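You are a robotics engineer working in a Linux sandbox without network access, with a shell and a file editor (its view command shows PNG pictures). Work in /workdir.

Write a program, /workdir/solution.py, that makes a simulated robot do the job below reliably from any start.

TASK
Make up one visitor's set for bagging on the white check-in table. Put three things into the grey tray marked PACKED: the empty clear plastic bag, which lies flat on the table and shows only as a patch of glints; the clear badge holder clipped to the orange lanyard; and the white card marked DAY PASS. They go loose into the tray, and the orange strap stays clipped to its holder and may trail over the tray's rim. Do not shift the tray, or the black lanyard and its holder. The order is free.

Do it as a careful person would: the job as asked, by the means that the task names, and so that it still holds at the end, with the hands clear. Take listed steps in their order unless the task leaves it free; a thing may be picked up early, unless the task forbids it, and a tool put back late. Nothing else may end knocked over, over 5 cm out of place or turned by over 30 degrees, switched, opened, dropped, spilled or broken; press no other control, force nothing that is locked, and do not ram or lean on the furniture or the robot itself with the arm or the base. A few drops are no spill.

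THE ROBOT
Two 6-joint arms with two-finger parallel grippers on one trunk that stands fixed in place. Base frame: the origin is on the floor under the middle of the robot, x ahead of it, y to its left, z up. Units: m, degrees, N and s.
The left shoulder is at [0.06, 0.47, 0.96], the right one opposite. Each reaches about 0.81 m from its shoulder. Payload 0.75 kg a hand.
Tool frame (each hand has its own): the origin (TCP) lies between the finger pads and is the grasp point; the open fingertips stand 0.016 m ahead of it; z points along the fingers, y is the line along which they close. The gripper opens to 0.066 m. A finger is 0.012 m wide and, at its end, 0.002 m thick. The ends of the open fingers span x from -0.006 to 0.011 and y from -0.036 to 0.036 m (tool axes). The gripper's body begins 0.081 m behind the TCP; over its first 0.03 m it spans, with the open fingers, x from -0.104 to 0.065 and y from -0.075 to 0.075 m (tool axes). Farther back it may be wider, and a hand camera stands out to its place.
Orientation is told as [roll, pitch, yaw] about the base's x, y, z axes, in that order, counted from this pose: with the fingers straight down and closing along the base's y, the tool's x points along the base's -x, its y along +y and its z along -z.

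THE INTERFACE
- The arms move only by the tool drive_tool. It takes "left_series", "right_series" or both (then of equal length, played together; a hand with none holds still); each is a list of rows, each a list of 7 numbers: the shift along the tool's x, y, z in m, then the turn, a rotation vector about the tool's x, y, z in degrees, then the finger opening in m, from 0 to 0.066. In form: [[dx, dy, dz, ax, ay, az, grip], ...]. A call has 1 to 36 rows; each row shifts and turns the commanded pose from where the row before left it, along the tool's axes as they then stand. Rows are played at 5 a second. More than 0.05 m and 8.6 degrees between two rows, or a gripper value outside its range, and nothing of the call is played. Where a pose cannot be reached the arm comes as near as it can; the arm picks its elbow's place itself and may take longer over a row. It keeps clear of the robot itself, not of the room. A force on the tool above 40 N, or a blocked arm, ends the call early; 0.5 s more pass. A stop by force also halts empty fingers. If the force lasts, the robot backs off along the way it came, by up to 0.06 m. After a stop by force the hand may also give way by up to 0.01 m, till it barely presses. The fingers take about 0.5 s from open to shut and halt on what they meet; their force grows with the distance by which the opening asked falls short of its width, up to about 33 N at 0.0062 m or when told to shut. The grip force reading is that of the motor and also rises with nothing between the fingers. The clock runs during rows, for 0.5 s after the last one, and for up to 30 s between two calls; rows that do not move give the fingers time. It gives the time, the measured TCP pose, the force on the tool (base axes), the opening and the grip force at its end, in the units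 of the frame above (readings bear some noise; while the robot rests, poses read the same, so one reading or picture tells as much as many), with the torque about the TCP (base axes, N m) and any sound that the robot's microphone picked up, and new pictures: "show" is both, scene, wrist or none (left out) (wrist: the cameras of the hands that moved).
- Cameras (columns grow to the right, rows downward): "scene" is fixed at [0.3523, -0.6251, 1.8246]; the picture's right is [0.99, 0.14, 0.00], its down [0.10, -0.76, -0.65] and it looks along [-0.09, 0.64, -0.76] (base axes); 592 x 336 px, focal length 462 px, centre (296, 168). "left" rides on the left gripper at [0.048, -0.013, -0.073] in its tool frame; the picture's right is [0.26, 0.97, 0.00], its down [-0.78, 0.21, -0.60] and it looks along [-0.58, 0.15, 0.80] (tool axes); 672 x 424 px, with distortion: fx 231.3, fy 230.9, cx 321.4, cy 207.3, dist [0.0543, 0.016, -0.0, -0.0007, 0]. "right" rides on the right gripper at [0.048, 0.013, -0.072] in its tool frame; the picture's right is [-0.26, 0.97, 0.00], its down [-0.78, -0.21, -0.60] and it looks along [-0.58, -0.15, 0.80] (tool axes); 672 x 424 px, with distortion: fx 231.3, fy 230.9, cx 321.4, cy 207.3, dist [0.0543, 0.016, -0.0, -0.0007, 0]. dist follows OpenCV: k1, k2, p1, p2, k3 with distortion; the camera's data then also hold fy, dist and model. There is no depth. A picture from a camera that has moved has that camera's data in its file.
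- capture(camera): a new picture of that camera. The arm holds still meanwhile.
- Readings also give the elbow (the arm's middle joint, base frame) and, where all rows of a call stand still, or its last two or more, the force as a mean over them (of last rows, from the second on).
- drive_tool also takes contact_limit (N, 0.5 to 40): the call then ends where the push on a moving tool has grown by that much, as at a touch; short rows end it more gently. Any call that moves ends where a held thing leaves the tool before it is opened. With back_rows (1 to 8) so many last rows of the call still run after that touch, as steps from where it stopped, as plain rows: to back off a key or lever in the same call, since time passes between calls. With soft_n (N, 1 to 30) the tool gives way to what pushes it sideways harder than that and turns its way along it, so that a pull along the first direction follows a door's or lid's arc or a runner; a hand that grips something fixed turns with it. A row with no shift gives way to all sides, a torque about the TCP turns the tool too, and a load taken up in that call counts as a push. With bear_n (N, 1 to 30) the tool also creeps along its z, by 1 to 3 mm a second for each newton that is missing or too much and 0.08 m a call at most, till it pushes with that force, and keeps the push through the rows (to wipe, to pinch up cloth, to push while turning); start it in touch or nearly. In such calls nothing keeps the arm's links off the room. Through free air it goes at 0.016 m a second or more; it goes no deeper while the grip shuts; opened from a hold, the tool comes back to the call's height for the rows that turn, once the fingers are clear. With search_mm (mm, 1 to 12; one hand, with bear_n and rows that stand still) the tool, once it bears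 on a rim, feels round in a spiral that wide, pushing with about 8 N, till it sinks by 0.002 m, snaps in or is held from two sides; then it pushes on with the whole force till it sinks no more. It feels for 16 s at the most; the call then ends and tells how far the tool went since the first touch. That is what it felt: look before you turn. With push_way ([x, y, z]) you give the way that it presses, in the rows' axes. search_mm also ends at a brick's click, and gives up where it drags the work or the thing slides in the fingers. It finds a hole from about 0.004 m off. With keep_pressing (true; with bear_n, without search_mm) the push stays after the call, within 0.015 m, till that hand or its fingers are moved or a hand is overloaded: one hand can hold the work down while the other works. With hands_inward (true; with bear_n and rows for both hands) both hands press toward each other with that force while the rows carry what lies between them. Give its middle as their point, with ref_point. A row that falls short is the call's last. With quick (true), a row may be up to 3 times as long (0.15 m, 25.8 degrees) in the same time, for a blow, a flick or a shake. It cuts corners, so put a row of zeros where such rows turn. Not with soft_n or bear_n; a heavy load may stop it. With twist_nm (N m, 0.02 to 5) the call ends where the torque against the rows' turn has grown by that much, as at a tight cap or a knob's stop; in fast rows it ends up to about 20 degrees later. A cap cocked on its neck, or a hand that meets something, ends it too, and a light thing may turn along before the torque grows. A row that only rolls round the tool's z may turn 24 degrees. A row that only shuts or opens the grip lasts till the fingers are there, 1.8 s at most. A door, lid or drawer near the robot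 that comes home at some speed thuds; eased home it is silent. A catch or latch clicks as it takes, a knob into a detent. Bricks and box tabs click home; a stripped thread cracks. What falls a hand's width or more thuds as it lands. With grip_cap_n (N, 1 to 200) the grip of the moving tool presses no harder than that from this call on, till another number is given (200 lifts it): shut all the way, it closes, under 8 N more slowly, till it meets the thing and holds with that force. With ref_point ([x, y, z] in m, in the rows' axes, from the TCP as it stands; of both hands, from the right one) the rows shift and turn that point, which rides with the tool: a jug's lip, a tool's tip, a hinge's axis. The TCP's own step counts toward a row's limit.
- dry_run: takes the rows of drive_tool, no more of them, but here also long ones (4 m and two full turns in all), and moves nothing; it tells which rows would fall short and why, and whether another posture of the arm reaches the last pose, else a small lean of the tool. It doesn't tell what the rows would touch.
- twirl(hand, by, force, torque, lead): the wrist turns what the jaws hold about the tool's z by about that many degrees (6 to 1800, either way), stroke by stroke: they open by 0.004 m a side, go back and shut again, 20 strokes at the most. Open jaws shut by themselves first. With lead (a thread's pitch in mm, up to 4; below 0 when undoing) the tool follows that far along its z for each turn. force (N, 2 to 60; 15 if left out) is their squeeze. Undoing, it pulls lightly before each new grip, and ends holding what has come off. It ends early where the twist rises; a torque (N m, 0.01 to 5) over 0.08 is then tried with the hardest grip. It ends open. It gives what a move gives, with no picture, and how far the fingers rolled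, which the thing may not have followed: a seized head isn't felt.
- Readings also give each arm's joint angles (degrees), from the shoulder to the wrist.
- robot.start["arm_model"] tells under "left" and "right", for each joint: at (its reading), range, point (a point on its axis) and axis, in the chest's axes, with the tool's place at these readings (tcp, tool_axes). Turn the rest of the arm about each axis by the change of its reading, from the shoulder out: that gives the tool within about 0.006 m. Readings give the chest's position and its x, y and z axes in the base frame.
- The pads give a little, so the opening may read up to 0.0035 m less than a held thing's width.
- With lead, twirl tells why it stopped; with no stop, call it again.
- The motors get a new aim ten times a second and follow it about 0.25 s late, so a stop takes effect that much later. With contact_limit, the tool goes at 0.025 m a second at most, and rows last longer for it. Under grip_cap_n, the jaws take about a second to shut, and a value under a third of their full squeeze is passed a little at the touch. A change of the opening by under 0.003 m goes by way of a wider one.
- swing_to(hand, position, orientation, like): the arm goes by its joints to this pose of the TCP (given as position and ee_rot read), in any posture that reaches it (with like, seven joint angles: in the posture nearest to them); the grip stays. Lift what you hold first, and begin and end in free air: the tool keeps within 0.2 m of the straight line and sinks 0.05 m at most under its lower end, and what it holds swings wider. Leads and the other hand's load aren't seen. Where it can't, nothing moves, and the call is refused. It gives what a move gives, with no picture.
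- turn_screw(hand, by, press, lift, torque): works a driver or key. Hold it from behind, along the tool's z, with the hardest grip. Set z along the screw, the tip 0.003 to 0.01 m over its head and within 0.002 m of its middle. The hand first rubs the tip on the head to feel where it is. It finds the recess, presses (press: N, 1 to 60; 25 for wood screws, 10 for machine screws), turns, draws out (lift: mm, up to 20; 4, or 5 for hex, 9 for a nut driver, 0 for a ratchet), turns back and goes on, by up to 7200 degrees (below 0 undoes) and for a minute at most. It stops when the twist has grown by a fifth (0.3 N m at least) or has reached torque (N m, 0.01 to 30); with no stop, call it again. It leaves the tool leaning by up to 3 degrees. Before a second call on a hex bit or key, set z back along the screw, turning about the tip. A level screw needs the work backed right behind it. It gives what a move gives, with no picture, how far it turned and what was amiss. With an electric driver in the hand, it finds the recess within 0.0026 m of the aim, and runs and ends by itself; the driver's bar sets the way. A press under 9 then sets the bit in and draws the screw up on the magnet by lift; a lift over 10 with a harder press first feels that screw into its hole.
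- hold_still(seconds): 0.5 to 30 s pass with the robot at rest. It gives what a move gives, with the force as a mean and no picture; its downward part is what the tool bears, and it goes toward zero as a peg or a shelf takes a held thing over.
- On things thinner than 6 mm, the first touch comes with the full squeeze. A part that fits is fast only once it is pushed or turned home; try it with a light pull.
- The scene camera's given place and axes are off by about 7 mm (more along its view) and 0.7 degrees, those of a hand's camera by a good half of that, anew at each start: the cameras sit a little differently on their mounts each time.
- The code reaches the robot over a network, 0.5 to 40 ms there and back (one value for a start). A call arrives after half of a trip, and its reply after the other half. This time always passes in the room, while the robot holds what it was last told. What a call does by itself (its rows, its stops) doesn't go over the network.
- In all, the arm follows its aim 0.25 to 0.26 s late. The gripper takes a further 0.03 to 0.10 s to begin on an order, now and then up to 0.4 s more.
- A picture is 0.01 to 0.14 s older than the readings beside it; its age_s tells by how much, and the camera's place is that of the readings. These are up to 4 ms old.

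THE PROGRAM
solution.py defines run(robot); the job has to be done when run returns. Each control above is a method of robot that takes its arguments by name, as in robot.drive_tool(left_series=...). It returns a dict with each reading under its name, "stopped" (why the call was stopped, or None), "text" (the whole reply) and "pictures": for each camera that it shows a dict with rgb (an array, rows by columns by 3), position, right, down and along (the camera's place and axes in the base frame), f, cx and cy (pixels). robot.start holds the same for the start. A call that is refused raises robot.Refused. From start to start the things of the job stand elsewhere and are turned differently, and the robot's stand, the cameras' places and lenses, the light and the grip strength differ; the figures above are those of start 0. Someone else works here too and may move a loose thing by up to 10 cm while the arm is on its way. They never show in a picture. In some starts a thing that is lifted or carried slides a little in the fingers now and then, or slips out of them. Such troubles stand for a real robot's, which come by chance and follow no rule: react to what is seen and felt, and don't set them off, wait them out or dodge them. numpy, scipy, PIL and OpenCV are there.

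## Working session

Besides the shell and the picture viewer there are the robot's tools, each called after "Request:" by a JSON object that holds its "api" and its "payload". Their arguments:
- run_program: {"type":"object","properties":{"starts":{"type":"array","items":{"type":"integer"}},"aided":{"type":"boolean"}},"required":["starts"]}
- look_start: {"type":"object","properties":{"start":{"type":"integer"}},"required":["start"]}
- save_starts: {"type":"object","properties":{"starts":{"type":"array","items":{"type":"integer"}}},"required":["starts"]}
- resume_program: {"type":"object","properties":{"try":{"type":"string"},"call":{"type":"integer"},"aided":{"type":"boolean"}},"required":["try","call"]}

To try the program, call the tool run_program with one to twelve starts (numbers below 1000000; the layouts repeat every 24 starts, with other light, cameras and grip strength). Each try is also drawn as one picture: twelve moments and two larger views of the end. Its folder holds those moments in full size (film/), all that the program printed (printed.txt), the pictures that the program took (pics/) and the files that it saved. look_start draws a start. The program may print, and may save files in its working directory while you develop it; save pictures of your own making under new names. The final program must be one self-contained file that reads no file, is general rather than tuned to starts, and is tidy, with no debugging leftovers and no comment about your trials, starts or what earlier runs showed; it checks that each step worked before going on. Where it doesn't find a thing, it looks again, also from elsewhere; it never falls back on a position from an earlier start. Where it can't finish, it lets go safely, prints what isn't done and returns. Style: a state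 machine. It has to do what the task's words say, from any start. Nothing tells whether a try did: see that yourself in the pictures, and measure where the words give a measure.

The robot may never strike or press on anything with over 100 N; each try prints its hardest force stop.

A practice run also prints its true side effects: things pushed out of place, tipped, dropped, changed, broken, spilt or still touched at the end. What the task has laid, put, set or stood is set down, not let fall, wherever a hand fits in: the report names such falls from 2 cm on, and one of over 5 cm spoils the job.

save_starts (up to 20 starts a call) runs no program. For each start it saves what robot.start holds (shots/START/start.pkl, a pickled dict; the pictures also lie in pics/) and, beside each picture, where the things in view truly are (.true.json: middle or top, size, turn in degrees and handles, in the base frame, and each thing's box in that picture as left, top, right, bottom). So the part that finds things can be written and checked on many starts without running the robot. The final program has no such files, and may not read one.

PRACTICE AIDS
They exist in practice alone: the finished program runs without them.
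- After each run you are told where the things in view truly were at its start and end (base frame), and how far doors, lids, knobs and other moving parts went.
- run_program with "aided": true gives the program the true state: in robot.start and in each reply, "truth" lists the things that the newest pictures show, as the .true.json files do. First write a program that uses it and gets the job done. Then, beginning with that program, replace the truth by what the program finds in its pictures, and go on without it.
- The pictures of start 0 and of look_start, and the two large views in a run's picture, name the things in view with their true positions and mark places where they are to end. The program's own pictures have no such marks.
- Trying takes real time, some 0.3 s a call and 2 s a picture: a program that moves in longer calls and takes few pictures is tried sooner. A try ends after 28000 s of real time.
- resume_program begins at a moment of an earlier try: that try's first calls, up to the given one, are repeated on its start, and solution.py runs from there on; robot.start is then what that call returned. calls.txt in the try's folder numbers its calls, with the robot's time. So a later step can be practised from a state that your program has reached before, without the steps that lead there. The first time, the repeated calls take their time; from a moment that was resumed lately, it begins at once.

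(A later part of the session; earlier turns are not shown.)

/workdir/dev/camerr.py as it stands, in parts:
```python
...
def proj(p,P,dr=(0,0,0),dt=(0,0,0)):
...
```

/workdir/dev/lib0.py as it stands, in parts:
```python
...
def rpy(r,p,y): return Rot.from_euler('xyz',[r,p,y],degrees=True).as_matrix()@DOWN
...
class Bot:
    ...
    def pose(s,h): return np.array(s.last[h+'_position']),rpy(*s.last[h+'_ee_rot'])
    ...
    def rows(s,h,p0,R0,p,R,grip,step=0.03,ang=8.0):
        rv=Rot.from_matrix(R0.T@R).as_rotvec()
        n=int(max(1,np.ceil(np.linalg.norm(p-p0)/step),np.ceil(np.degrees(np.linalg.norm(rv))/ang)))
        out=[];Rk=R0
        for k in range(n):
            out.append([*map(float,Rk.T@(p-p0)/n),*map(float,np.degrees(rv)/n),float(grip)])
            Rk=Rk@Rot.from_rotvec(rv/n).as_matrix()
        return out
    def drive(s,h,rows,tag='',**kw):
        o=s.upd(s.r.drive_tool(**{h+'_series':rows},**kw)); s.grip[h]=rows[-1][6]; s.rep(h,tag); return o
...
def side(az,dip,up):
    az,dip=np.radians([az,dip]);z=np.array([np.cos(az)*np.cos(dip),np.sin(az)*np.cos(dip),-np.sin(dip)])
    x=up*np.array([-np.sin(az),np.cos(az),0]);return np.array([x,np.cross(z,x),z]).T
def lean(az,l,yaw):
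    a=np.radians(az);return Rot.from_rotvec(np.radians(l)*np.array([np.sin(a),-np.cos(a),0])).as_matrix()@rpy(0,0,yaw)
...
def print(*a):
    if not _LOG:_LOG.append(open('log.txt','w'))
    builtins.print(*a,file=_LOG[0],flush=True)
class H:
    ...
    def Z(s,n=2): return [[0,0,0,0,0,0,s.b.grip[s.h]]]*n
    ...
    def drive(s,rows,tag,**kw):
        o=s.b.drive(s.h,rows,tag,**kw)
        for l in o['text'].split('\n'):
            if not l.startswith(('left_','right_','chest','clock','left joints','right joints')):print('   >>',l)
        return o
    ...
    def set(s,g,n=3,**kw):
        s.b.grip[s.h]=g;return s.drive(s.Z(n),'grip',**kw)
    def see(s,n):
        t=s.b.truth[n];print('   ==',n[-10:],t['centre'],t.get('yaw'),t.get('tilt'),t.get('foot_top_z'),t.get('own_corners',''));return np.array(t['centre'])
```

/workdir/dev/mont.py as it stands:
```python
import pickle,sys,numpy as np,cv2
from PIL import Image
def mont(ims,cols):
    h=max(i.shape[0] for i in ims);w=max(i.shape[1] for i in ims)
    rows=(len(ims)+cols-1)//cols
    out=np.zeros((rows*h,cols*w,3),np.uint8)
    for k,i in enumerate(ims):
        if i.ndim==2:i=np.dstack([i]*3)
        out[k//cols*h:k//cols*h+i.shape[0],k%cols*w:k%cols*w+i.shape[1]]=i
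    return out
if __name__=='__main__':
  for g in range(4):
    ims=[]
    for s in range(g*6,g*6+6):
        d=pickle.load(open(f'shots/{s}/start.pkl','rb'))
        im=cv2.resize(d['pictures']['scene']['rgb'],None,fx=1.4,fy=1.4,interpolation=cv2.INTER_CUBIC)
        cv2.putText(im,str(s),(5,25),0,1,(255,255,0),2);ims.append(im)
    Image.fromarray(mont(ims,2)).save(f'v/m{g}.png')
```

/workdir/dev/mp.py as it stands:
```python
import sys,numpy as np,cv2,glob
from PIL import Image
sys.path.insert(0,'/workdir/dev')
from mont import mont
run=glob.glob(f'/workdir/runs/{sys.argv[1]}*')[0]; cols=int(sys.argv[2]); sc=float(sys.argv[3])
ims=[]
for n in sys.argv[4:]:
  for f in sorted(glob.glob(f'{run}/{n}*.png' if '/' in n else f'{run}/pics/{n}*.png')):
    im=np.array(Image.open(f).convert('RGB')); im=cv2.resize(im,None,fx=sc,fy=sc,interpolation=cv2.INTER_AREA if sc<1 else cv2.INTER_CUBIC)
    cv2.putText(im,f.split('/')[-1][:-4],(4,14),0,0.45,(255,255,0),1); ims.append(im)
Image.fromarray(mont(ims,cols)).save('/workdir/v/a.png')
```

View /workdir/v/a.png

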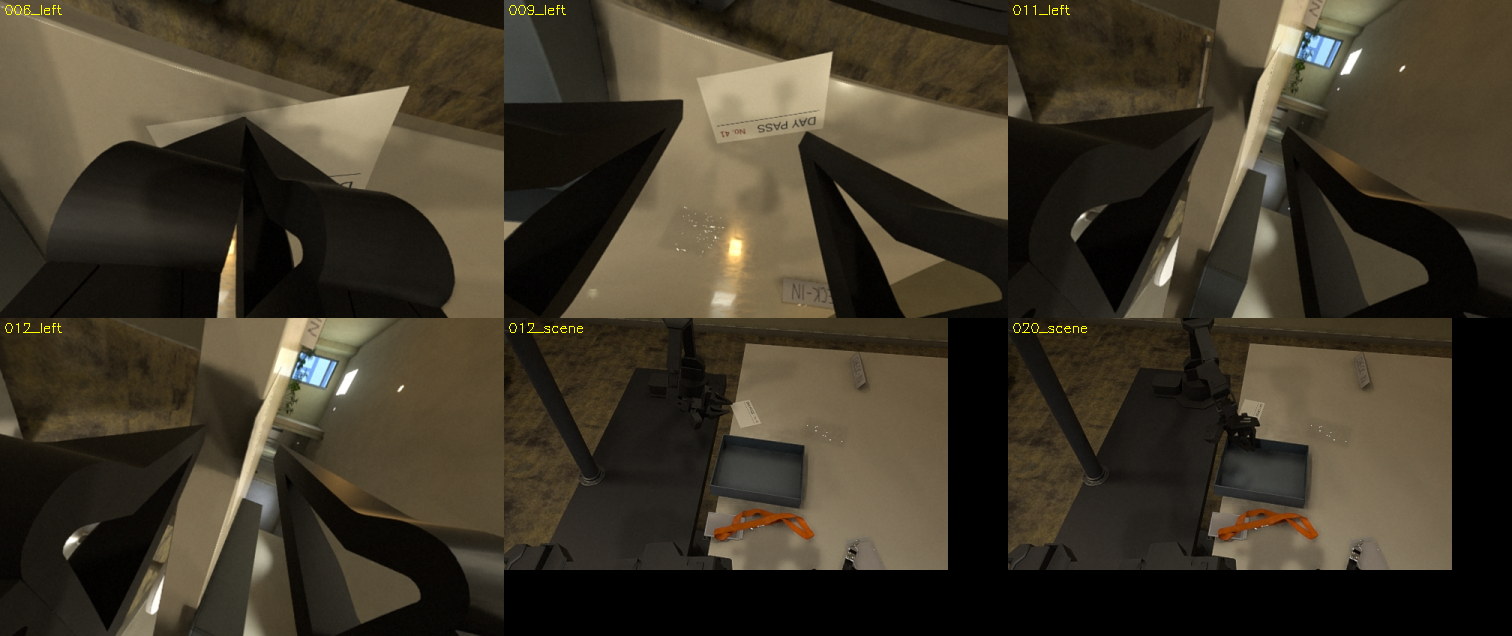

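```bash
cd /workdir; cat >> dev/lib0.py <<'E'
class T(H):
    def __init__(s,b,h): s.b=b;s.h=h;s.cp,s.cR=b.pose(h)
    def go(s,p,R=None,grip=None,step=0.03,tag='go',still=1,ang=8,**kw):
        return s.path([(p,R,grip)],step,tag,still,ang,**kw)
    def path(s,wps,step=0.03,tag='go',still=1,ang=8,**kw):
        b,h=s.b,s.h;rows=[]
        for p,R,grip in wps:
            R=s.cR if R is None else R;p=np.array(p,float)
            if grip is not None:b.grip[h]=grip
            rows+=b.rows(h,s.cp,s.cR,p,R,b.grip[h],step,ang);s.cp,s.cR=p,R
        rows+=s.Z(still)
        while len(rows)>36: s.drive(rows[:36],'part');rows=rows[36:]
        o=s.drive(rows,tag+str(np.round(p,3)),**kw)
        if o['stopped'] or 'reach' in o['text']: s.cp,s.cR=b.pose(h)
        return o
E
cat > dev/e5.py <<'E'
def run(robot):
    b=Bot(robot); a=T(b,'left');go=a.go
    card=lambda:a.see('day pass')
    c=card();R=rpy(0,0,0)
    go(c+[0,0,0.035],R,0.0,show='wrist');c=card()
    yaw=b.truth['day pass']['yaw'];turn=(90-yaw+90)%180-90
    go(c+[0,0,0.035],rpy(0,0,-turn/2),0.0)
    go(c+[0,0,0.008],step=.006,show='wrist');card()
    go(a.cp,rpy(0,0,turn/2),ang=5,show='wrist');c=card()
    go(a.cp+[.263-c[0],.235-c[1],0],step=.01,tag='drag',show='wrist');c=card()
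    go(a.cp+[.263-c[0],.235-c[1],0],step=.01,tag='drag',show='wrist');c=card()
    go(a.p+[0,0,.03],step=.01,tag='lift')
    go(a.cp+[0,0,.07],R,.066,tag='lift',show='wrist');c=card()
    S=side(0,12,1)
    go([.185,c[1],1.02],S,.04,show='wrist')
    go([.185,c[1],.95],S,.04)
    go([.229,c[1],.95],S,.04,step=.008,show='both');card()
    a.set(0,show='both');card()
    go(a.cp+[0,0,.05],S,step=.015,show='both');card()
    t=np.array(b.truth['packed tray']['centre'])
    go([.33,.2,1.09],side(-20,35,1));
    S=side(-30,50,1)
    go([t[0]-.0,t[1]+.01,1.07],S,show='both');card()
    foot=b.truth['day pass']['foot_top_z'][0]
    go(a.cp+[0,0,.946-foot],S,step=.01,show='both');card()
    a.set(.008,show='both');card()
    d=np.array([np.cos(np.radians(-30)),np.sin(np.radians(-30)),0])
    hgt=a.p[2]-.943;L=hgt/np.sin(np.radians(50));piv=a.p+d*L*np.cos(np.radians(50));piv[2]=.943
    for th,g,dip in((35,.02,60),(18,.03,66)):
        S=side(-30,dip,1)
        go(piv+L*(-d*np.cos(np.radians(th))+np.array([0,0,np.sin(np.radians(th))]))+S[:,1]*g/2,S,g,step=.005,ang=3,show='both');card()
    go(a.cp-d*.02,step=.004,show='both');card()
    go(a.cp+[0,0,.1],show='both');card()
    bag=lambda:a.see('plastic bag');c=bag()
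    R=lean(-20,30,-20)
    go(c+[0,0,.11],R,.05,show='wrist')
    go(c+[0,0,.035],R,.05,show='wrist');c=bag()
    go(c-R[:,2]*.016+[0,0,-.006],R,.05,step=.006,show='wrist');bag()
    for g in(.035,.02,.01):a.set(g,1)
    a.set(0,show='wrist');bag()
    go(a.cp+[0,0,.13],step=.015,show='both');bag()
    R=lean(-50,20,-50)
    go([t[0],t[1]+.02,1.08],R,show='both');bag()
    go([t[0],t[1]+.02,.975],R,step=.015,show='both');bag()
    a.set(.03,show='both');bag()
    go(a.cp+[0,0,.12],step=.015,show='both');bag()
    go([.3,.4,1.12],rpy(0,0,0),.066,show='scene');bag()
    a=T(b,'right');go=a.go
    hol=lambda:a.see("orange lanyard's badge holder");hol()
    c=np.array([.373,-.163,.94]);R=rpy(0,0,21)
    go(c+[0,0,.12],R,.04,show='wrist')
    go(c+[0,0,.05],R,.04,show='wrist');hol()
    go(c+[0,0,.013],R,.04,step=.006,show='wrist');hol()
    a.set(0,show='wrist');hol()
    go(a.cp+[-.02,0,.08],step=.012,show='both');hol()
    R=lean(50,30,21)
    go(a.cp+[0,0,.16],R,step=.012,show='both');hol()
    go([t[0],t[1]+.03,1.18],R,step=.012,show='both');hol()
    go(a.cp+[0,0,.95-b.truth["orange lanyard's badge holder"]['foot_top_z'][0]],R,step=.012,show='both');hol()
    go(a.cp+[.03,-.02,-.04],step=.008,show='both');hol()
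    go([*(a.cp[:2]+[.04,-.03]),.975],lean(50,15,21),step=.008,show='both');hol()
    a.set(.03,show='both');hol()
    go(a.cp+[-.02,-.02,.12],R,step=.015,show='both');hol()
E
cat dev/lib0.py dev/e5.py > solution.py
```

```text
(no output)
```

Request:
{"api": "run_program", "payload": {"starts": [0], "aided": true}}

```text
start 0: the program ran to its end; ended at 98 s after 46 calls; force stops 0; side effects: none; picture: runs/008_start0/film.png
truly, at the start (base frame, m): plastic bag middle [0.568, 0.213, 0.941], its own corners [[0.628, 0.147, 0.943], [0.652, 0.244, 0.941], [0.509, 0.279, 0.94], [0.485, 0.182, 0.941]], 100% lying open; packed tray middle [0.36, 0.007, 0.965], turned 87.0 degrees; orange lanyard's badge holder middle [0.282, -0.18, 0.942], turned 180.0 degrees; day pass middle [0.354, 0.235, 0.94], turned -56.0 degrees; swivel ring middle [0.355, -0.17, 0.942], turned to 0.0 degrees (shut 0.0, open 360.0); tape crimp middle [0.373, -0.163, 0.942], turned to -0.6 degrees (shut -170.0, open 170.0); orange lanyard middle [0.388, -0.161, 0.947], its own corners [[0.391, -0.166, 0.941], [0.391, -0.166, 0.943], [0.384, -0.148, 0.943], [0.384, -0.148, 0.941]], 75% lying open; short black lanyard middle [0.591, -0.324, 0.947], its own corners [[0.603, -0.23, 0.944], [0.621, -0.238, 0.946], [0.603, -0.23, 0.946], [0.621, -0.238, 0.944]], 80% lying open
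truly, at the end (base frame, m): plastic bag middle [0.352, 0.037, 0.955], its own corners [[0.428, 0.0, 0.951], [0.409, 0.091, 0.976], [0.295, 0.066, 0.999], [0.284, -0.014, 0.953]], 86% lying open; packed tray middle [0.36, 0.007, 0.965], turned 87.0 degrees; orange lanyard's badge holder middle [0.357, -0.023, 0.951], turned 130.0 degrees; day pass middle [0.351, -0.004, 0.943], turned -88.0 degrees; swivel ring middle [0.414, -0.048, 0.949], turned to -162.8 degrees (shut 0.0, open 360.0); tape crimp middle [0.432, -0.041, 0.951], turned to -1.4 degrees (shut -170.0, open 170.0); snap hook middle [0.394, -0.054, 0.947], turned to -69.2 degrees (shut -75.0, open 75.0); orange lanyard middle [0.412, 0.005, 0.956], its own corners [[0.45, -0.045, 0.948], [0.45, -0.045, 0.949], [0.444, -0.028, 0.957], [0.444, -0.028, 0.955]], 62% lying open; snap hook middle [0.635, -0.182, 0.944], turned to 137.5 degrees (shut -75.0, open 143.0); swivel ring middle [0.626, -0.202, 0.945], turned to 0.0 degrees (shut 0.0, open 360.0); tape crimp middle [0.618, -0.219, 0.945], turned to -0.3 degrees (shut -170.0, open 170.0); short black lanyard's badge holder middle [0.652, -0.217, 0.942], turned -72.0 degrees; short black lanyard middle [0.591, -0.324, 0.947], its own corners [[0.603, -0.23, 0.944], [0.621, -0.238, 0.946], [0.603, -0.23, 0.946], [0.621, -0.238, 0.944]], 80% lying open
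truly, parts that move: swivel ring turns from 0 (shut) to 360 (open) degrees: 0 at the start, 0 to 0 on the way, 0 at the end; tape crimp turns from -170 (shut) to 170 (open) degrees: -0.6 at the start, -0.6 to -0.6 on the way, -0.6 at the end; tape crimp turns from -170 (shut) to 170 (open) degrees: -0.6 at the start, -0.6 to -0.6 on the way, -0.6 at the end; swivel ring turns from 0 (shut) to 360 (open) degrees: 0 at the start, 0 to 0 on the way, 0 at the end; snap hook turns from -75 (shut) to 143 (open) degrees: 137.5 at the start, 137.5 to 137.5 on the way, 137.5 at the end; swivel ring turns from 0 (shut) to 360 (open) degrees: 0 at the start, 0 to 0 on the way, 0 at the end; tape crimp turns from -170 (shut) to 170 (open) degrees: -0.3 at the start, -0.3 to -0.3 on the way, -0.3 at the end; tape crimp turns from -170 (shut) to 170 (open) degrees: -0.7 at the start, -0.7 to -0.7 on the way, -0.7 at the end
```

```bash
cd /workdir; sed -e 's/ stop=None//' -e 's/ F=\[[^]]*\]//' runs/008_start0/log.txt | cut -c1-190; ls runs/008_start0/pics | grep -E '(left|right).png' | tr '\n' ' ' | sed 's/.png//g'
```

```text
   == day pass [0.354, 0.235, 0.94] -56.0 0 [0.94, 0.94] 
go[0.354 0.235 0.975] t=2.4 p=[0.3545, 0.2329, 0.9826] r=[-0.3, -0.3, -0.1] w=0.0 g=25.3
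   == day pass [0.354, 0.235, 0.94] -56.0 0 [0.94, 0.94] 
go[0.354 0.235 0.975] t=3.7 p=[0.3553, 0.2338, 0.9809] r=[-0.5, -0.3, 16.8] w=0.0 g=26.3
go[0.354 0.235 0.948] t=5.4 p=[0.3542, 0.2341, 0.9562] r=[-0.6, -0.4, 16.8] w=0.0 g=25.7
   == day pass [0.354, 0.235, 0.94] -56.0 0 [0.94, 0.94] 
go[0.354 0.235 0.948] t=7.6 p=[0.3542, 0.2315, 0.9564] r=[-1.0, -0.8, -16.6] w=0.0 g=25.4
   == day pass [0.354, 0.235, 0.94] -56.0 0 [0.94, 0.94] 
drag[0.263 0.235 0.948] t=10.3 p=[0.2708, 0.2332, 0.9566] r=[-0.5, -1.4, -16.8] w=0.0 g=26.0
   == day pass [0.272, 0.237, 0.94] -56.0 0 [0.94, 0.94] 
drag[0.254 0.233 0.948] t=11.2 p=[0.261, 0.2322, 0.9567] r=[-0.5, -1.4, -16.7] w=0.0 g=25.9
   == day pass [0.262, 0.236, 0.94] -56.0 0 [0.939, 0.941] 
lift[0.261 0.232 0.987] t=12.8 p=[0.2599, 0.2337, 0.9807] r=[0.8, 1.2, -16.9] w=0.0 g=25.6
lift[0.261 0.232 1.057] t=14.1 p=[0.2612, 0.2326, 1.0501] r=[0.8, 0.9, -0.3] w=0.0659 g=0.0
   == day pass [0.26, 0.237, 0.94] -56.0 0 [0.94, 0.94] 
go[0.185 0.237 1.02 ] t=17.8 p=[0.1841, 0.236, 1.0237] r=[77.7, -1.0, -89.7] w=0.04 g=0.0
go[0.185 0.237 0.95 ] t=19.2 p=[0.1842, 0.2352, 0.9542] r=[78.1, -0.7, -90.0] w=0.04 g=0.0
go[0.229 0.237 0.95 ] t=21.1 p=[0.2284, 0.2352, 0.9501] r=[78.3, 0.2, -89.9] w=0.04 g=0.1
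   == day pass [0.26, 0.237, 0.94] -56.0 0 [0.94, 0.94] 
grip       t=22.4 p=[0.2292, 0.2354, 0.9514] r=[78.7, 0.2, -89.8] w=0.0 g=32.6
   == day pass [0.262, 0.236, 0.946] -56.0 6 [0.94, 0.953] 
go[0.229 0.237 1.   ] t=24.0 p=[0.229, 0.2372, 0.9966] r=[78.4, 1.2, -89.8] w=0.0004 g=0.4
   == day pass [0.261, 0.238, 0.989] -57.0 12 [0.974, 1.004] 
go[0.33 0.2  1.09] t=25.8 p=[0.3276, 0.2016, 1.084] r=[54.1, 0.8, -109.9] w=0.0 g=30.7
go[0.36  0.017 1.07 ] t=27.9 p=[0.3599, 0.0186, 1.0699] r=[40.0, 0.0, -119.8] w=0.0 g=30.8
   == day pass [0.377, 0.007, 1.044] -97.0 50 [0.993, 1.096] 
go[0.36  0.017 1.023] t=29.7 p=[0.3599, 0.0173, 1.0291] r=[40.2, -0.2, -119.9] w=0.0 g=30.9
   == day pass [0.377, 0.006, 1.004] -97.0 50 [0.953, 1.055] 
grip       t=31.4 p=[0.3598, 0.0171, 1.0289] r=[40.3, -0.3, -119.9] w=0.0081 g=0.0
   == day pass [0.385, 0.013, 0.979] -88.0 69 [0.943, 1.014] 
go[0.35  0.023 1.012] t=33.0 p=[0.3488, 0.0229, 1.0152] r=[30.1, -0.1, -120.0] w=0.02 g=0.0
   == day pass [0.376, 0.014, 0.971] -91.0 48 [0.943, 1.0] 
go[0.342 0.028 0.984] t=35.1 p=[0.3412, 0.0273, 0.9889] r=[24.3, 0.1, -120.2] w=0.03 g=0.1
   == day pass [0.373, 0.017, 0.943] -96.0 0 [0.943, 0.943] 
go[0.324 0.038 0.984] t=37.1 p=[0.3254, 0.0368, 0.9697] r=[22.4, 1.2, -120.2] w=0.03 g=0.0
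   == day pass [0.373, 0.017, 0.943] -96.0 0 [0.943, 0.943] 
go[0.324 0.038 1.084] t=38.6 p=[0.3263, 0.035, 1.0691] r=[22.8, 1.0, -120.0] w=0.03 g=0.1
   == day pass [0.373, 0.017, 0.943] -96.0 0 [0.943, 0.943] 
   == lastic bag [0.568, 0.213, 0.941] None None None [[0.628, 0.147, 0.943], [0.652, 0.244, 0.941], [0.509, 0.279, 0.94], [0.485, 0.182, 0.941]]
go[0.568 0.213 1.051] t=42.0 p=[0.5657, 0.211, 1.0504] r=[-0.1, -29.8, -20.2] w=0.05 g=0.1
go[0.568 0.213 0.976] t=43.3 p=[0.5663, 0.21, 0.9787] r=[-0.5, -30.0, -20.0] w=0.05 g=0.0
   == lastic bag [0.568, 0.213, 0.941] None None None [[0.628, 0.147, 0.943], [0.652, 0.244, 0.941], [0.509, 0.279, 0.94], [0.485, 0.182, 0.941]]
go[0.56  0.216 0.949] t=45.1 p=[0.5637, 0.2123, 0.9599] r=[-0.2, -31.1, -20.3] w=0.05 g=0.1
   == lastic bag [0.57, 0.213, 0.941] None None None [[0.63, 0.147, 0.942], [0.653, 0.244, 0.941], [0.509, 0.278, 0.941], [0.487, 0.181, 0.943]]
grip       t=46.0 p=[0.5641, 0.2134, 0.9598] r=[0.0, -31.1, -20.3] w=0.0348 g=0.0
grip       t=47.1 p=[0.5646, 0.2139, 0.9597] r=[-0.2, -31.5, -20.1] w=0.0196 g=0.8
grip       t=48.0 p=[0.5642, 0.2135, 0.9597] r=[-0.4, -31.4, -20.0] w=0.0096 g=0.9
grip       t=54.0 p=[0.5638, 0.2131, 0.9597] r=[-0.6, -31.5, -19.9] w=0.0019 g=9.6
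   == lastic bag [0.568, 0.207, 0.952] None None None [[0.613, 0.149, 0.979], [0.637, 0.238, 0.96], [0.534, 0.267, 0.974], [0.493, 0.186, 0.96]]
go[0.56  0.216 1.079] t=56.6 p=[0.5623, 0.2149, 1.0602] r=[-0.2, -28.2, -20.0] w=0.0019 g=9.3
   == lastic bag [0.566, 0.209, 1.052] None None None [[0.613, 0.149, 1.071], [0.632, 0.241, 1.065], [0.54, 0.269, 1.08], [0.49, 0.19, 1.061]]
go[0.36  0.027 1.08 ] t=59.4 p=[0.3615, 0.0287, 1.0805] r=[0.0, -20.0, -49.6] w=0.0019 g=9.7
   == lastic bag [0.361, 0.023, 1.071] None None None [[0.372, -0.054, 1.08], [0.435, 0.017, 1.079], [0.372, 0.088, 1.1], [0.29, 0.038, 1.098]]
go[0.36  0.027 0.975] t=61.7 p=[0.3614, 0.0274, 0.9766] r=[-0.1, -20.0, -49.9] w=0.0019 g=9.4
   == lastic bag [0.361, 0.022, 0.968] None None None [[0.372, -0.056, 0.976], [0.435, 0.016, 0.975], [0.373, 0.087, 0.996], [0.29, 0.037, 0.995]]
grip       t=63.5 p=[0.361, 0.027, 0.9764] r=[-0.3, -20.0, -49.8] w=0.0296 g=0.2
   == lastic bag [0.362, 0.024, 0.955] None None None [[0.368, -0.052, 0.979], [0.439, 0.009, 0.964], [0.367, 0.095, 0.98], [0.285, 0.051, 0.959]]
go[0.36  0.027 1.095] t=65.8 p=[0.3606, 0.0294, 1.0969] r=[0.0, -19.8, -49.7] w=0.0296 g=0.1
   == lastic bag [0.362, 0.024, 0.955] None None None [[0.368, -0.052, 0.979], [0.439, 0.009, 0.964], [0.367, 0.095, 0.979], [0.285, 0.051, 0.959]]
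go[0.3  0.4  1.12] t=69.1 p=[0.3029, 0.4004, 1.1156] r=[-0.5, 0.7, 0.0] w=0.0659 g=0.0
   == lastic bag [0.362, 0.024, 0.955] None None None [[0.368, -0.052, 0.979], [0.439, 0.009, 0.964], [0.367, 0.095, 0.979], [0.285, 0.051, 0.959]]
   == dge holder [0.282, -0.18, 0.942] 180.0 0 [0.94, 0.943] 
go[ 0.373 -0.163  1.06 ] t=72.3 p=[0.3739, -0.1642, 1.0573] r=[-0.6, 0.3, 21.0] w=0.04 g=0.2
go[ 0.373 -0.163  0.99 ] t=73.6 p=[0.3737, -0.1639, 0.9919] r=[-0.5, 0.0, 21.1] w=0.04 g=0.0
   == dge holder [0.282, -0.18, 0.942] 180.0 0 [0.94, 0.943] 
go[ 0.373 -0.163  0.953] t=75.7 p=[0.3742, -0.1631, 0.9576] r=[-0.3, -0.3, 21.2] w=0.0396 g=0.0
   == dge holder [0.282, -0.18, 0.942] 180.0 0 [0.94, 0.943] 
grip       t=77.1 p=[0.3727, -0.1594, 0.9572] r=[0.2, -0.7, 21.3] w=0.0207 g=32.9
   == dge holder [0.282, -0.179, 0.942] -179.0 0 [0.94, 0.943] 
go[ 0.353 -0.163  1.033] t=79.2 p=[0.3541, -0.1629, 1.0164] r=[-1.5, 1.8, 21.3] w=0.0207 g=33.2
   == dge holder [0.296, -0.177, 0.954] -174.0 15 [0.938, 0.969] 
go[ 0.353 -0.163  1.193] t=82.9 p=[0.3533, -0.1574, 1.1778] r=[14.0, -24.3, 18.1] w=0.0207 g=33.3
   == dge holder [0.346, -0.148, 1.076] 140.0 90 [1.023, 1.128] 
go[0.36  0.037 1.18 ] t=86.4 p=[0.3587, 0.0026, 1.1766] r=[14.6, -25.8, 18.0] w=0.0207 g=33.1
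   >> right hand out of reach, approached as far as the arm can: row 15 (row 15: the arm is stretched; short by 0.012 m and 0.0 degrees)
   == dge holder [0.348, 0.011, 1.074] -149.0 87 [1.022, 1.126] 
go[0.359 0.003 1.105] t=88.5 p=[0.3588, 0.006, 1.0877] r=[13.8, -24.5, 18.3] w=0.0207 g=32.8
   == dge holder [0.344, 0.013, 0.996] 33.0 110 [0.946, 1.046] 
go[ 0.389 -0.017  1.065] t=90.7 p=[0.3855, -0.0143, 1.0697] r=[16.3, -26.5, 17.1] w=0.0207 g=32.6
   == dge holder [0.359, -0.003, 0.992] 61.0 117 [0.943, 1.04] 
go[ 0.429 -0.047  0.975] t=94.0 p=[0.4267, -0.0462, 0.9749] r=[7.8, -13.0, 20.0] w=0.0207 g=33.1
   == dge holder [0.357, -0.023, 0.951] 131.0 175 [0.944, 0.957] 
grip       t=95.8 p=[0.4269, -0.0465, 0.9748] r=[7.7, -13.1, 20.0] w=0.03 g=0.1
   == dge holder [0.357, -0.023, 0.951] 131.0 175 [0.944, 0.957] 
go[ 0.409 -0.067  1.095] t=98.3 p=[0.4108, -0.0634, 1.0787] r=[14.9, -24.5, 17.6] w=0.03 g=0.0
   == dge holder [0.357, -0.023, 0.951] 130.0 175 [0.944, 0.957] 
000_left 000_right 001_left 003_left 005_left 006_left 007_left 010_left 011_left 014_left 015_left 016_left 018_left 019_left 020_left 021_left 022_left 023_left 024_left 025_left 026_left 027_left 032_left 034_left 035_left 036_left 037_left 038_left 040_right 041_right 042_right 044_right 045_right 046_right 047_right 048_right 049_right 050_right 051_right 052_right 
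```

```bash
cd /workdir; python dev/mp.py 008 4 0.62 011_left 016_left 019_left 024_left 026_left 034_left 038_left 039_scene 041_right 044_right 046_right 046_scene 048_right 050_right 052_right 052_scene
```

```text
(no output)
```

View /workdir/v/a.png

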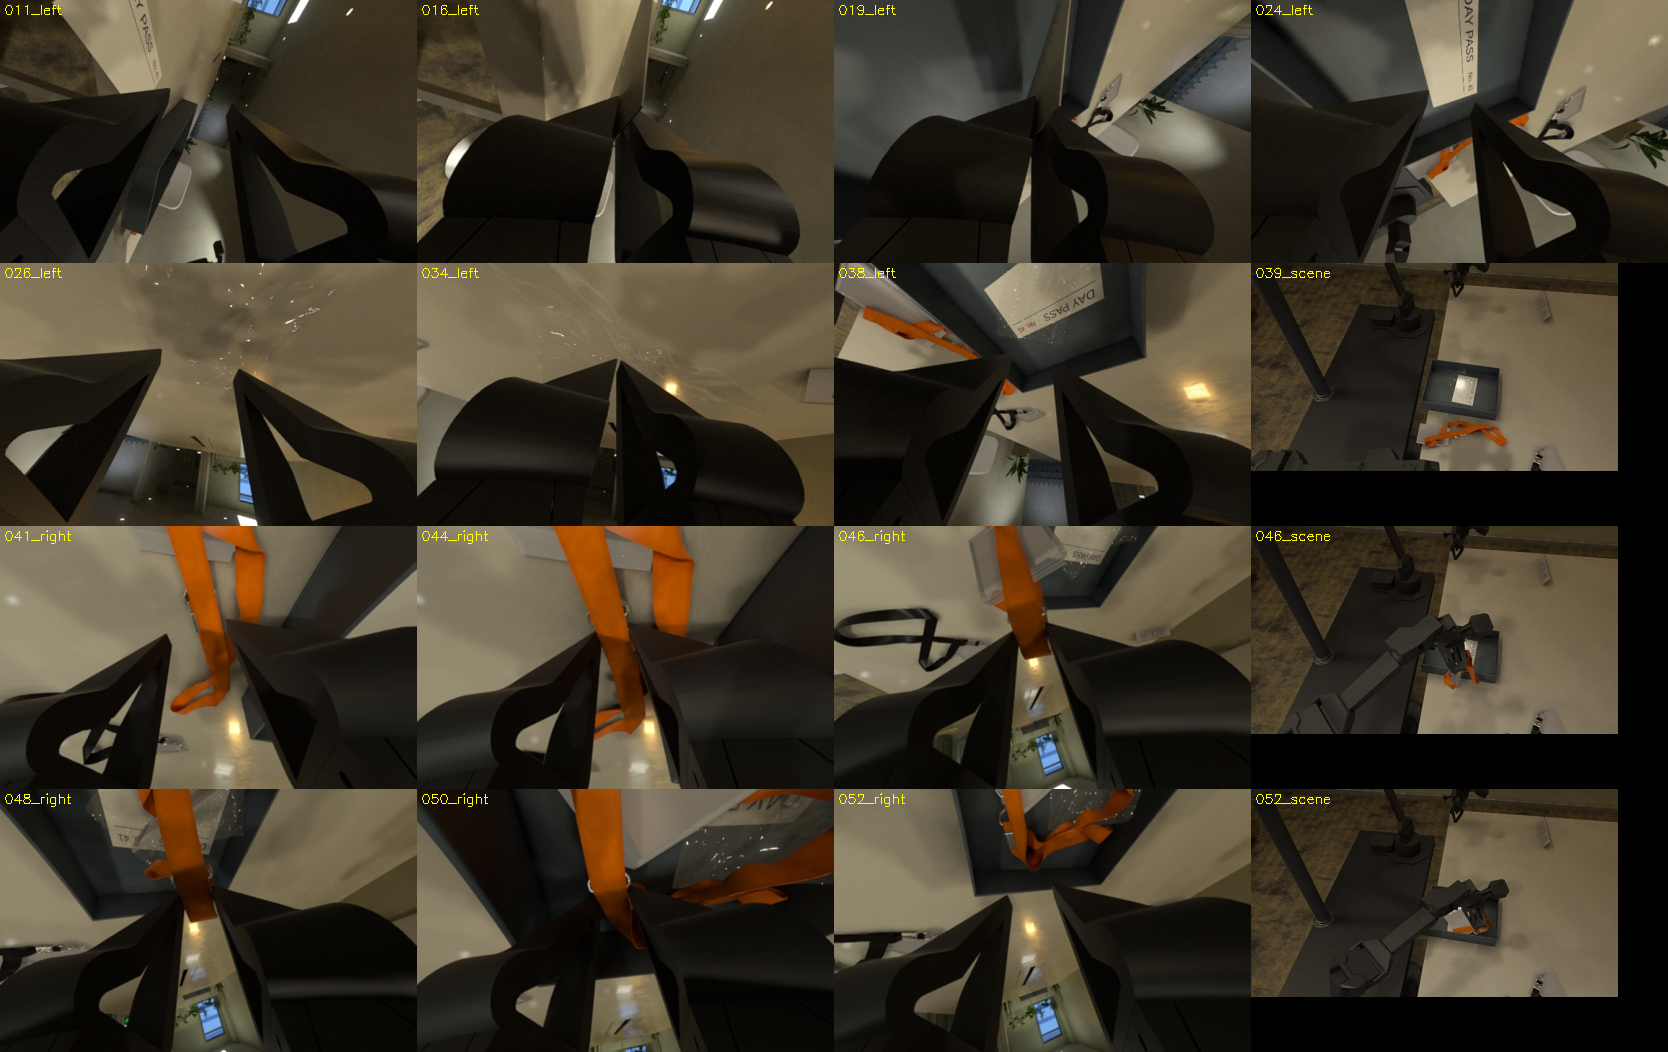

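```bash
cd /workdir; cat > dev/fing.py <<'E'
import sys;sys.path.insert(0,'dev')
from lib0 import *
from builtins import print
from camerr import proj
from mont import mont
from PIL import Image
import json
ims=[]
def toolcam(st,h):
    p=dict(st['pictures'][h]);R=rpy(*st[h+'_ee_rot'])
    for k in('right','down','along'):p[k]=R.T@p[k]
    p['position']=R.T@(p['position']-st[h+'_position']);return p
F=np.array([[.006,0,.016],[-.006,0,.016],[.006,.003,.016],[-.006,.003,.016],[.017,.03,-.035],[-.017,.03,-.035],[.022,.04,-.06],[-.028,0,-.06],[.022,0,-.06],[-.034,0,-.081],[-.034,.04,-.081]])
def draw(im,p,w):
    for sg in(1,-1):
        P=F*[1,sg,1]+[0,sg*w/2,0];u=proj(p,P);cv2.polylines(im,[cv2.convexHull(np.clip(u,-3000,3000).astype(np.int32))],True,(255,0,0),1)
    return im
for h in('left','right'):
    A=[]
    for s in range(40):
        st=pickle.load(open(f'shots/{s}/start.pkl','rb'));A.append(st['pictures'][h]['rgb'])
    p=toolcam(st,h);print(p['position'],p['right'],p['down'],p['along'])
    m=np.median(A,0).astype(np.uint8);np.save(f'dev/med_{h}.npy',m)
    ims.append(draw(np.clip(m*1.6,0,255).astype(np.uint8),p,.066))
ims.append(draw(np.array(Image.open('runs/003_start0/pics/030_left.png')),toolcam(st,'left'),0))
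ims.append(draw(np.array(Image.open('runs/008_start0/pics/040_right.png')),toolcam(st,'right'),.04))
Image.fromarray(mont(ims,2)).save('v/a.png')
E
python dev/fing.py
```

```text
[ 0.05 -0.01 -0.07] [0.26 0.97 0.  ] [-0.78  0.21 -0.6 ] [-0.58  0.15  0.8 ]
[ 0.05  0.01 -0.07] [-0.26  0.97  0.  ] [-0.78 -0.21 -0.6 ] [-0.58 -0.15  0.8 ]
```

View /workdir/v/a.png

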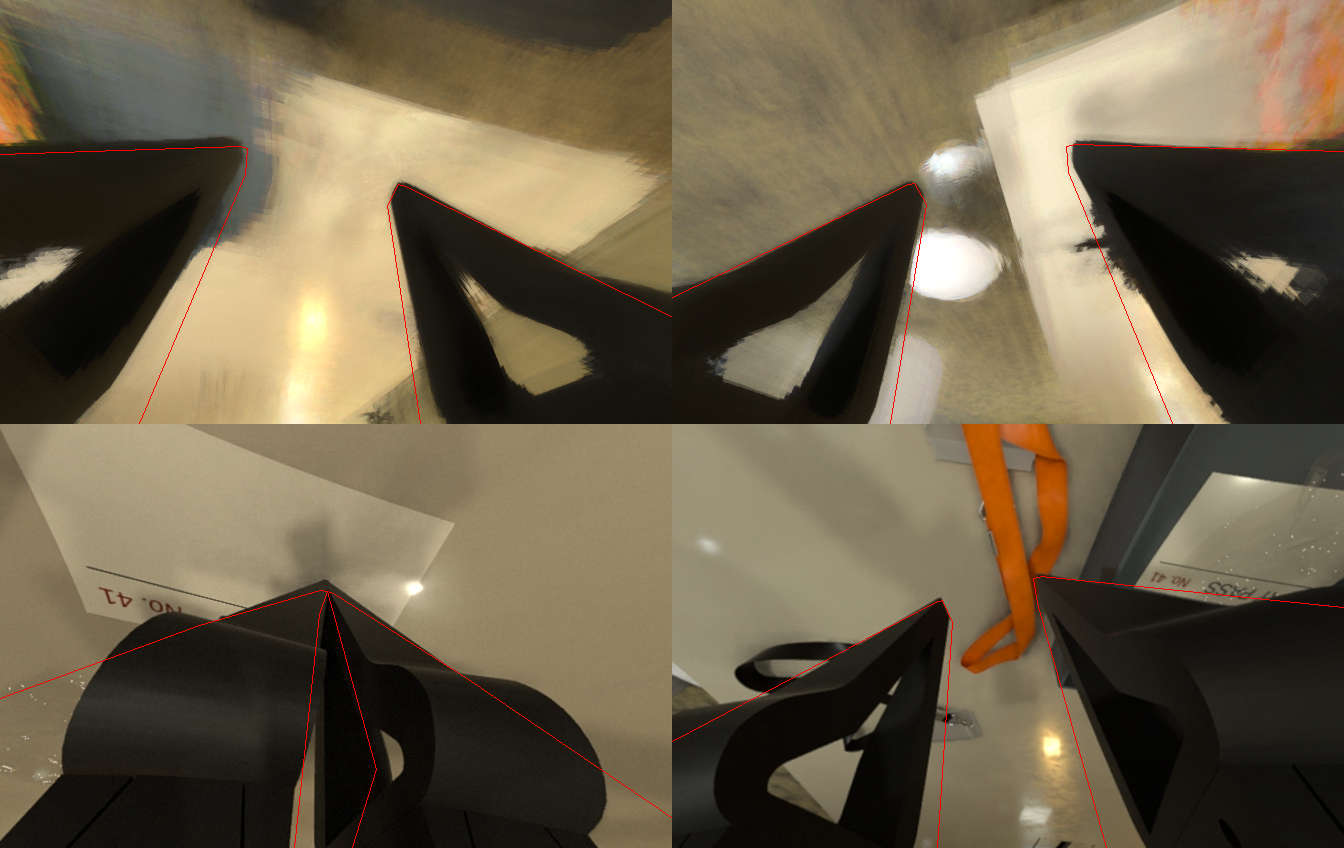

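```bash
cd /workdir; cat > dev/fing2.py <<'E'
exec(open('dev/fing.py').read().split('F=np')[0])
from scipy.optimize import least_squares
from scipy.ndimage import map_coordinates
np.set_printoptions(precision=4)
st=pickle.load(open(f'shots/0/start.pkl','rb'))
cams={h:toolcam(st,h) for h in('left','right')}
L={h:cv2.GaussianBlur(np.load(f'dev/med_{h}.npy').astype(np.float32).mean(2),(0,0),1.5) for h in cams}
for name,v0,zs in(('near',[.007,.003,.017,.03],(.016,-.035)),('far',[-.006,0,-.014,0],(.016,-.035))):
    v=np.array(v0)
    def P(v,sg,d=0):
        t=np.linspace(.05,.55,12)[:,None]+d;a=np.array([v[0],sg*(.033+v[1]),zs[0]]);b=np.array([v[2],sg*(.033+v[3]),zs[1]]);return a+(b-a)*t
    for it in range(3):
        M=[]
        for h in cams:
            for sg in(1,-1):
                u=proj(cams[h],P(v,sg));t=proj(cams[h],P(v,sg,.01))-u;n=np.c_[-t[:,1],t[:,0]];n/=np.linalg.norm(n,axis=1)[:,None]
                k=np.arange(-14,14,.25);S=u[:,None]+k[None,:,None]*n[:,None];f=lambda S:map_coordinates(L[h],[S[...,1],S[...,0]],order=1,mode='nearest')
                g=abs(f(S+n[:,None])-f(S-n[:,None]));M.append((h,sg,u+k[g.argmax(1)][:,None]*n,n))
        r=least_squares(lambda w:np.concatenate([((proj(cams[h],P(w,sg))-u)*n).sum(1) for h,sg,u,n in M]+[(w-v0)/.004]),v,loss='soft_l1');v=r.x
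    print(name,v,np.abs(r.fun).mean(),r.fun[:48].reshape(4,12).mean(1))
E
python dev/fing2.py
```

```text
near [0.003  0.0195 0.0167 0.0329] 1.6337597956521732 [-1.9379  0.2584  0.1369 -4.0537]
far [-0.0097  0.0049 -0.011  -0.0026] 1.4596715437270913 [-1.0389 -0.6916 -0.3949 -2.0904]
```

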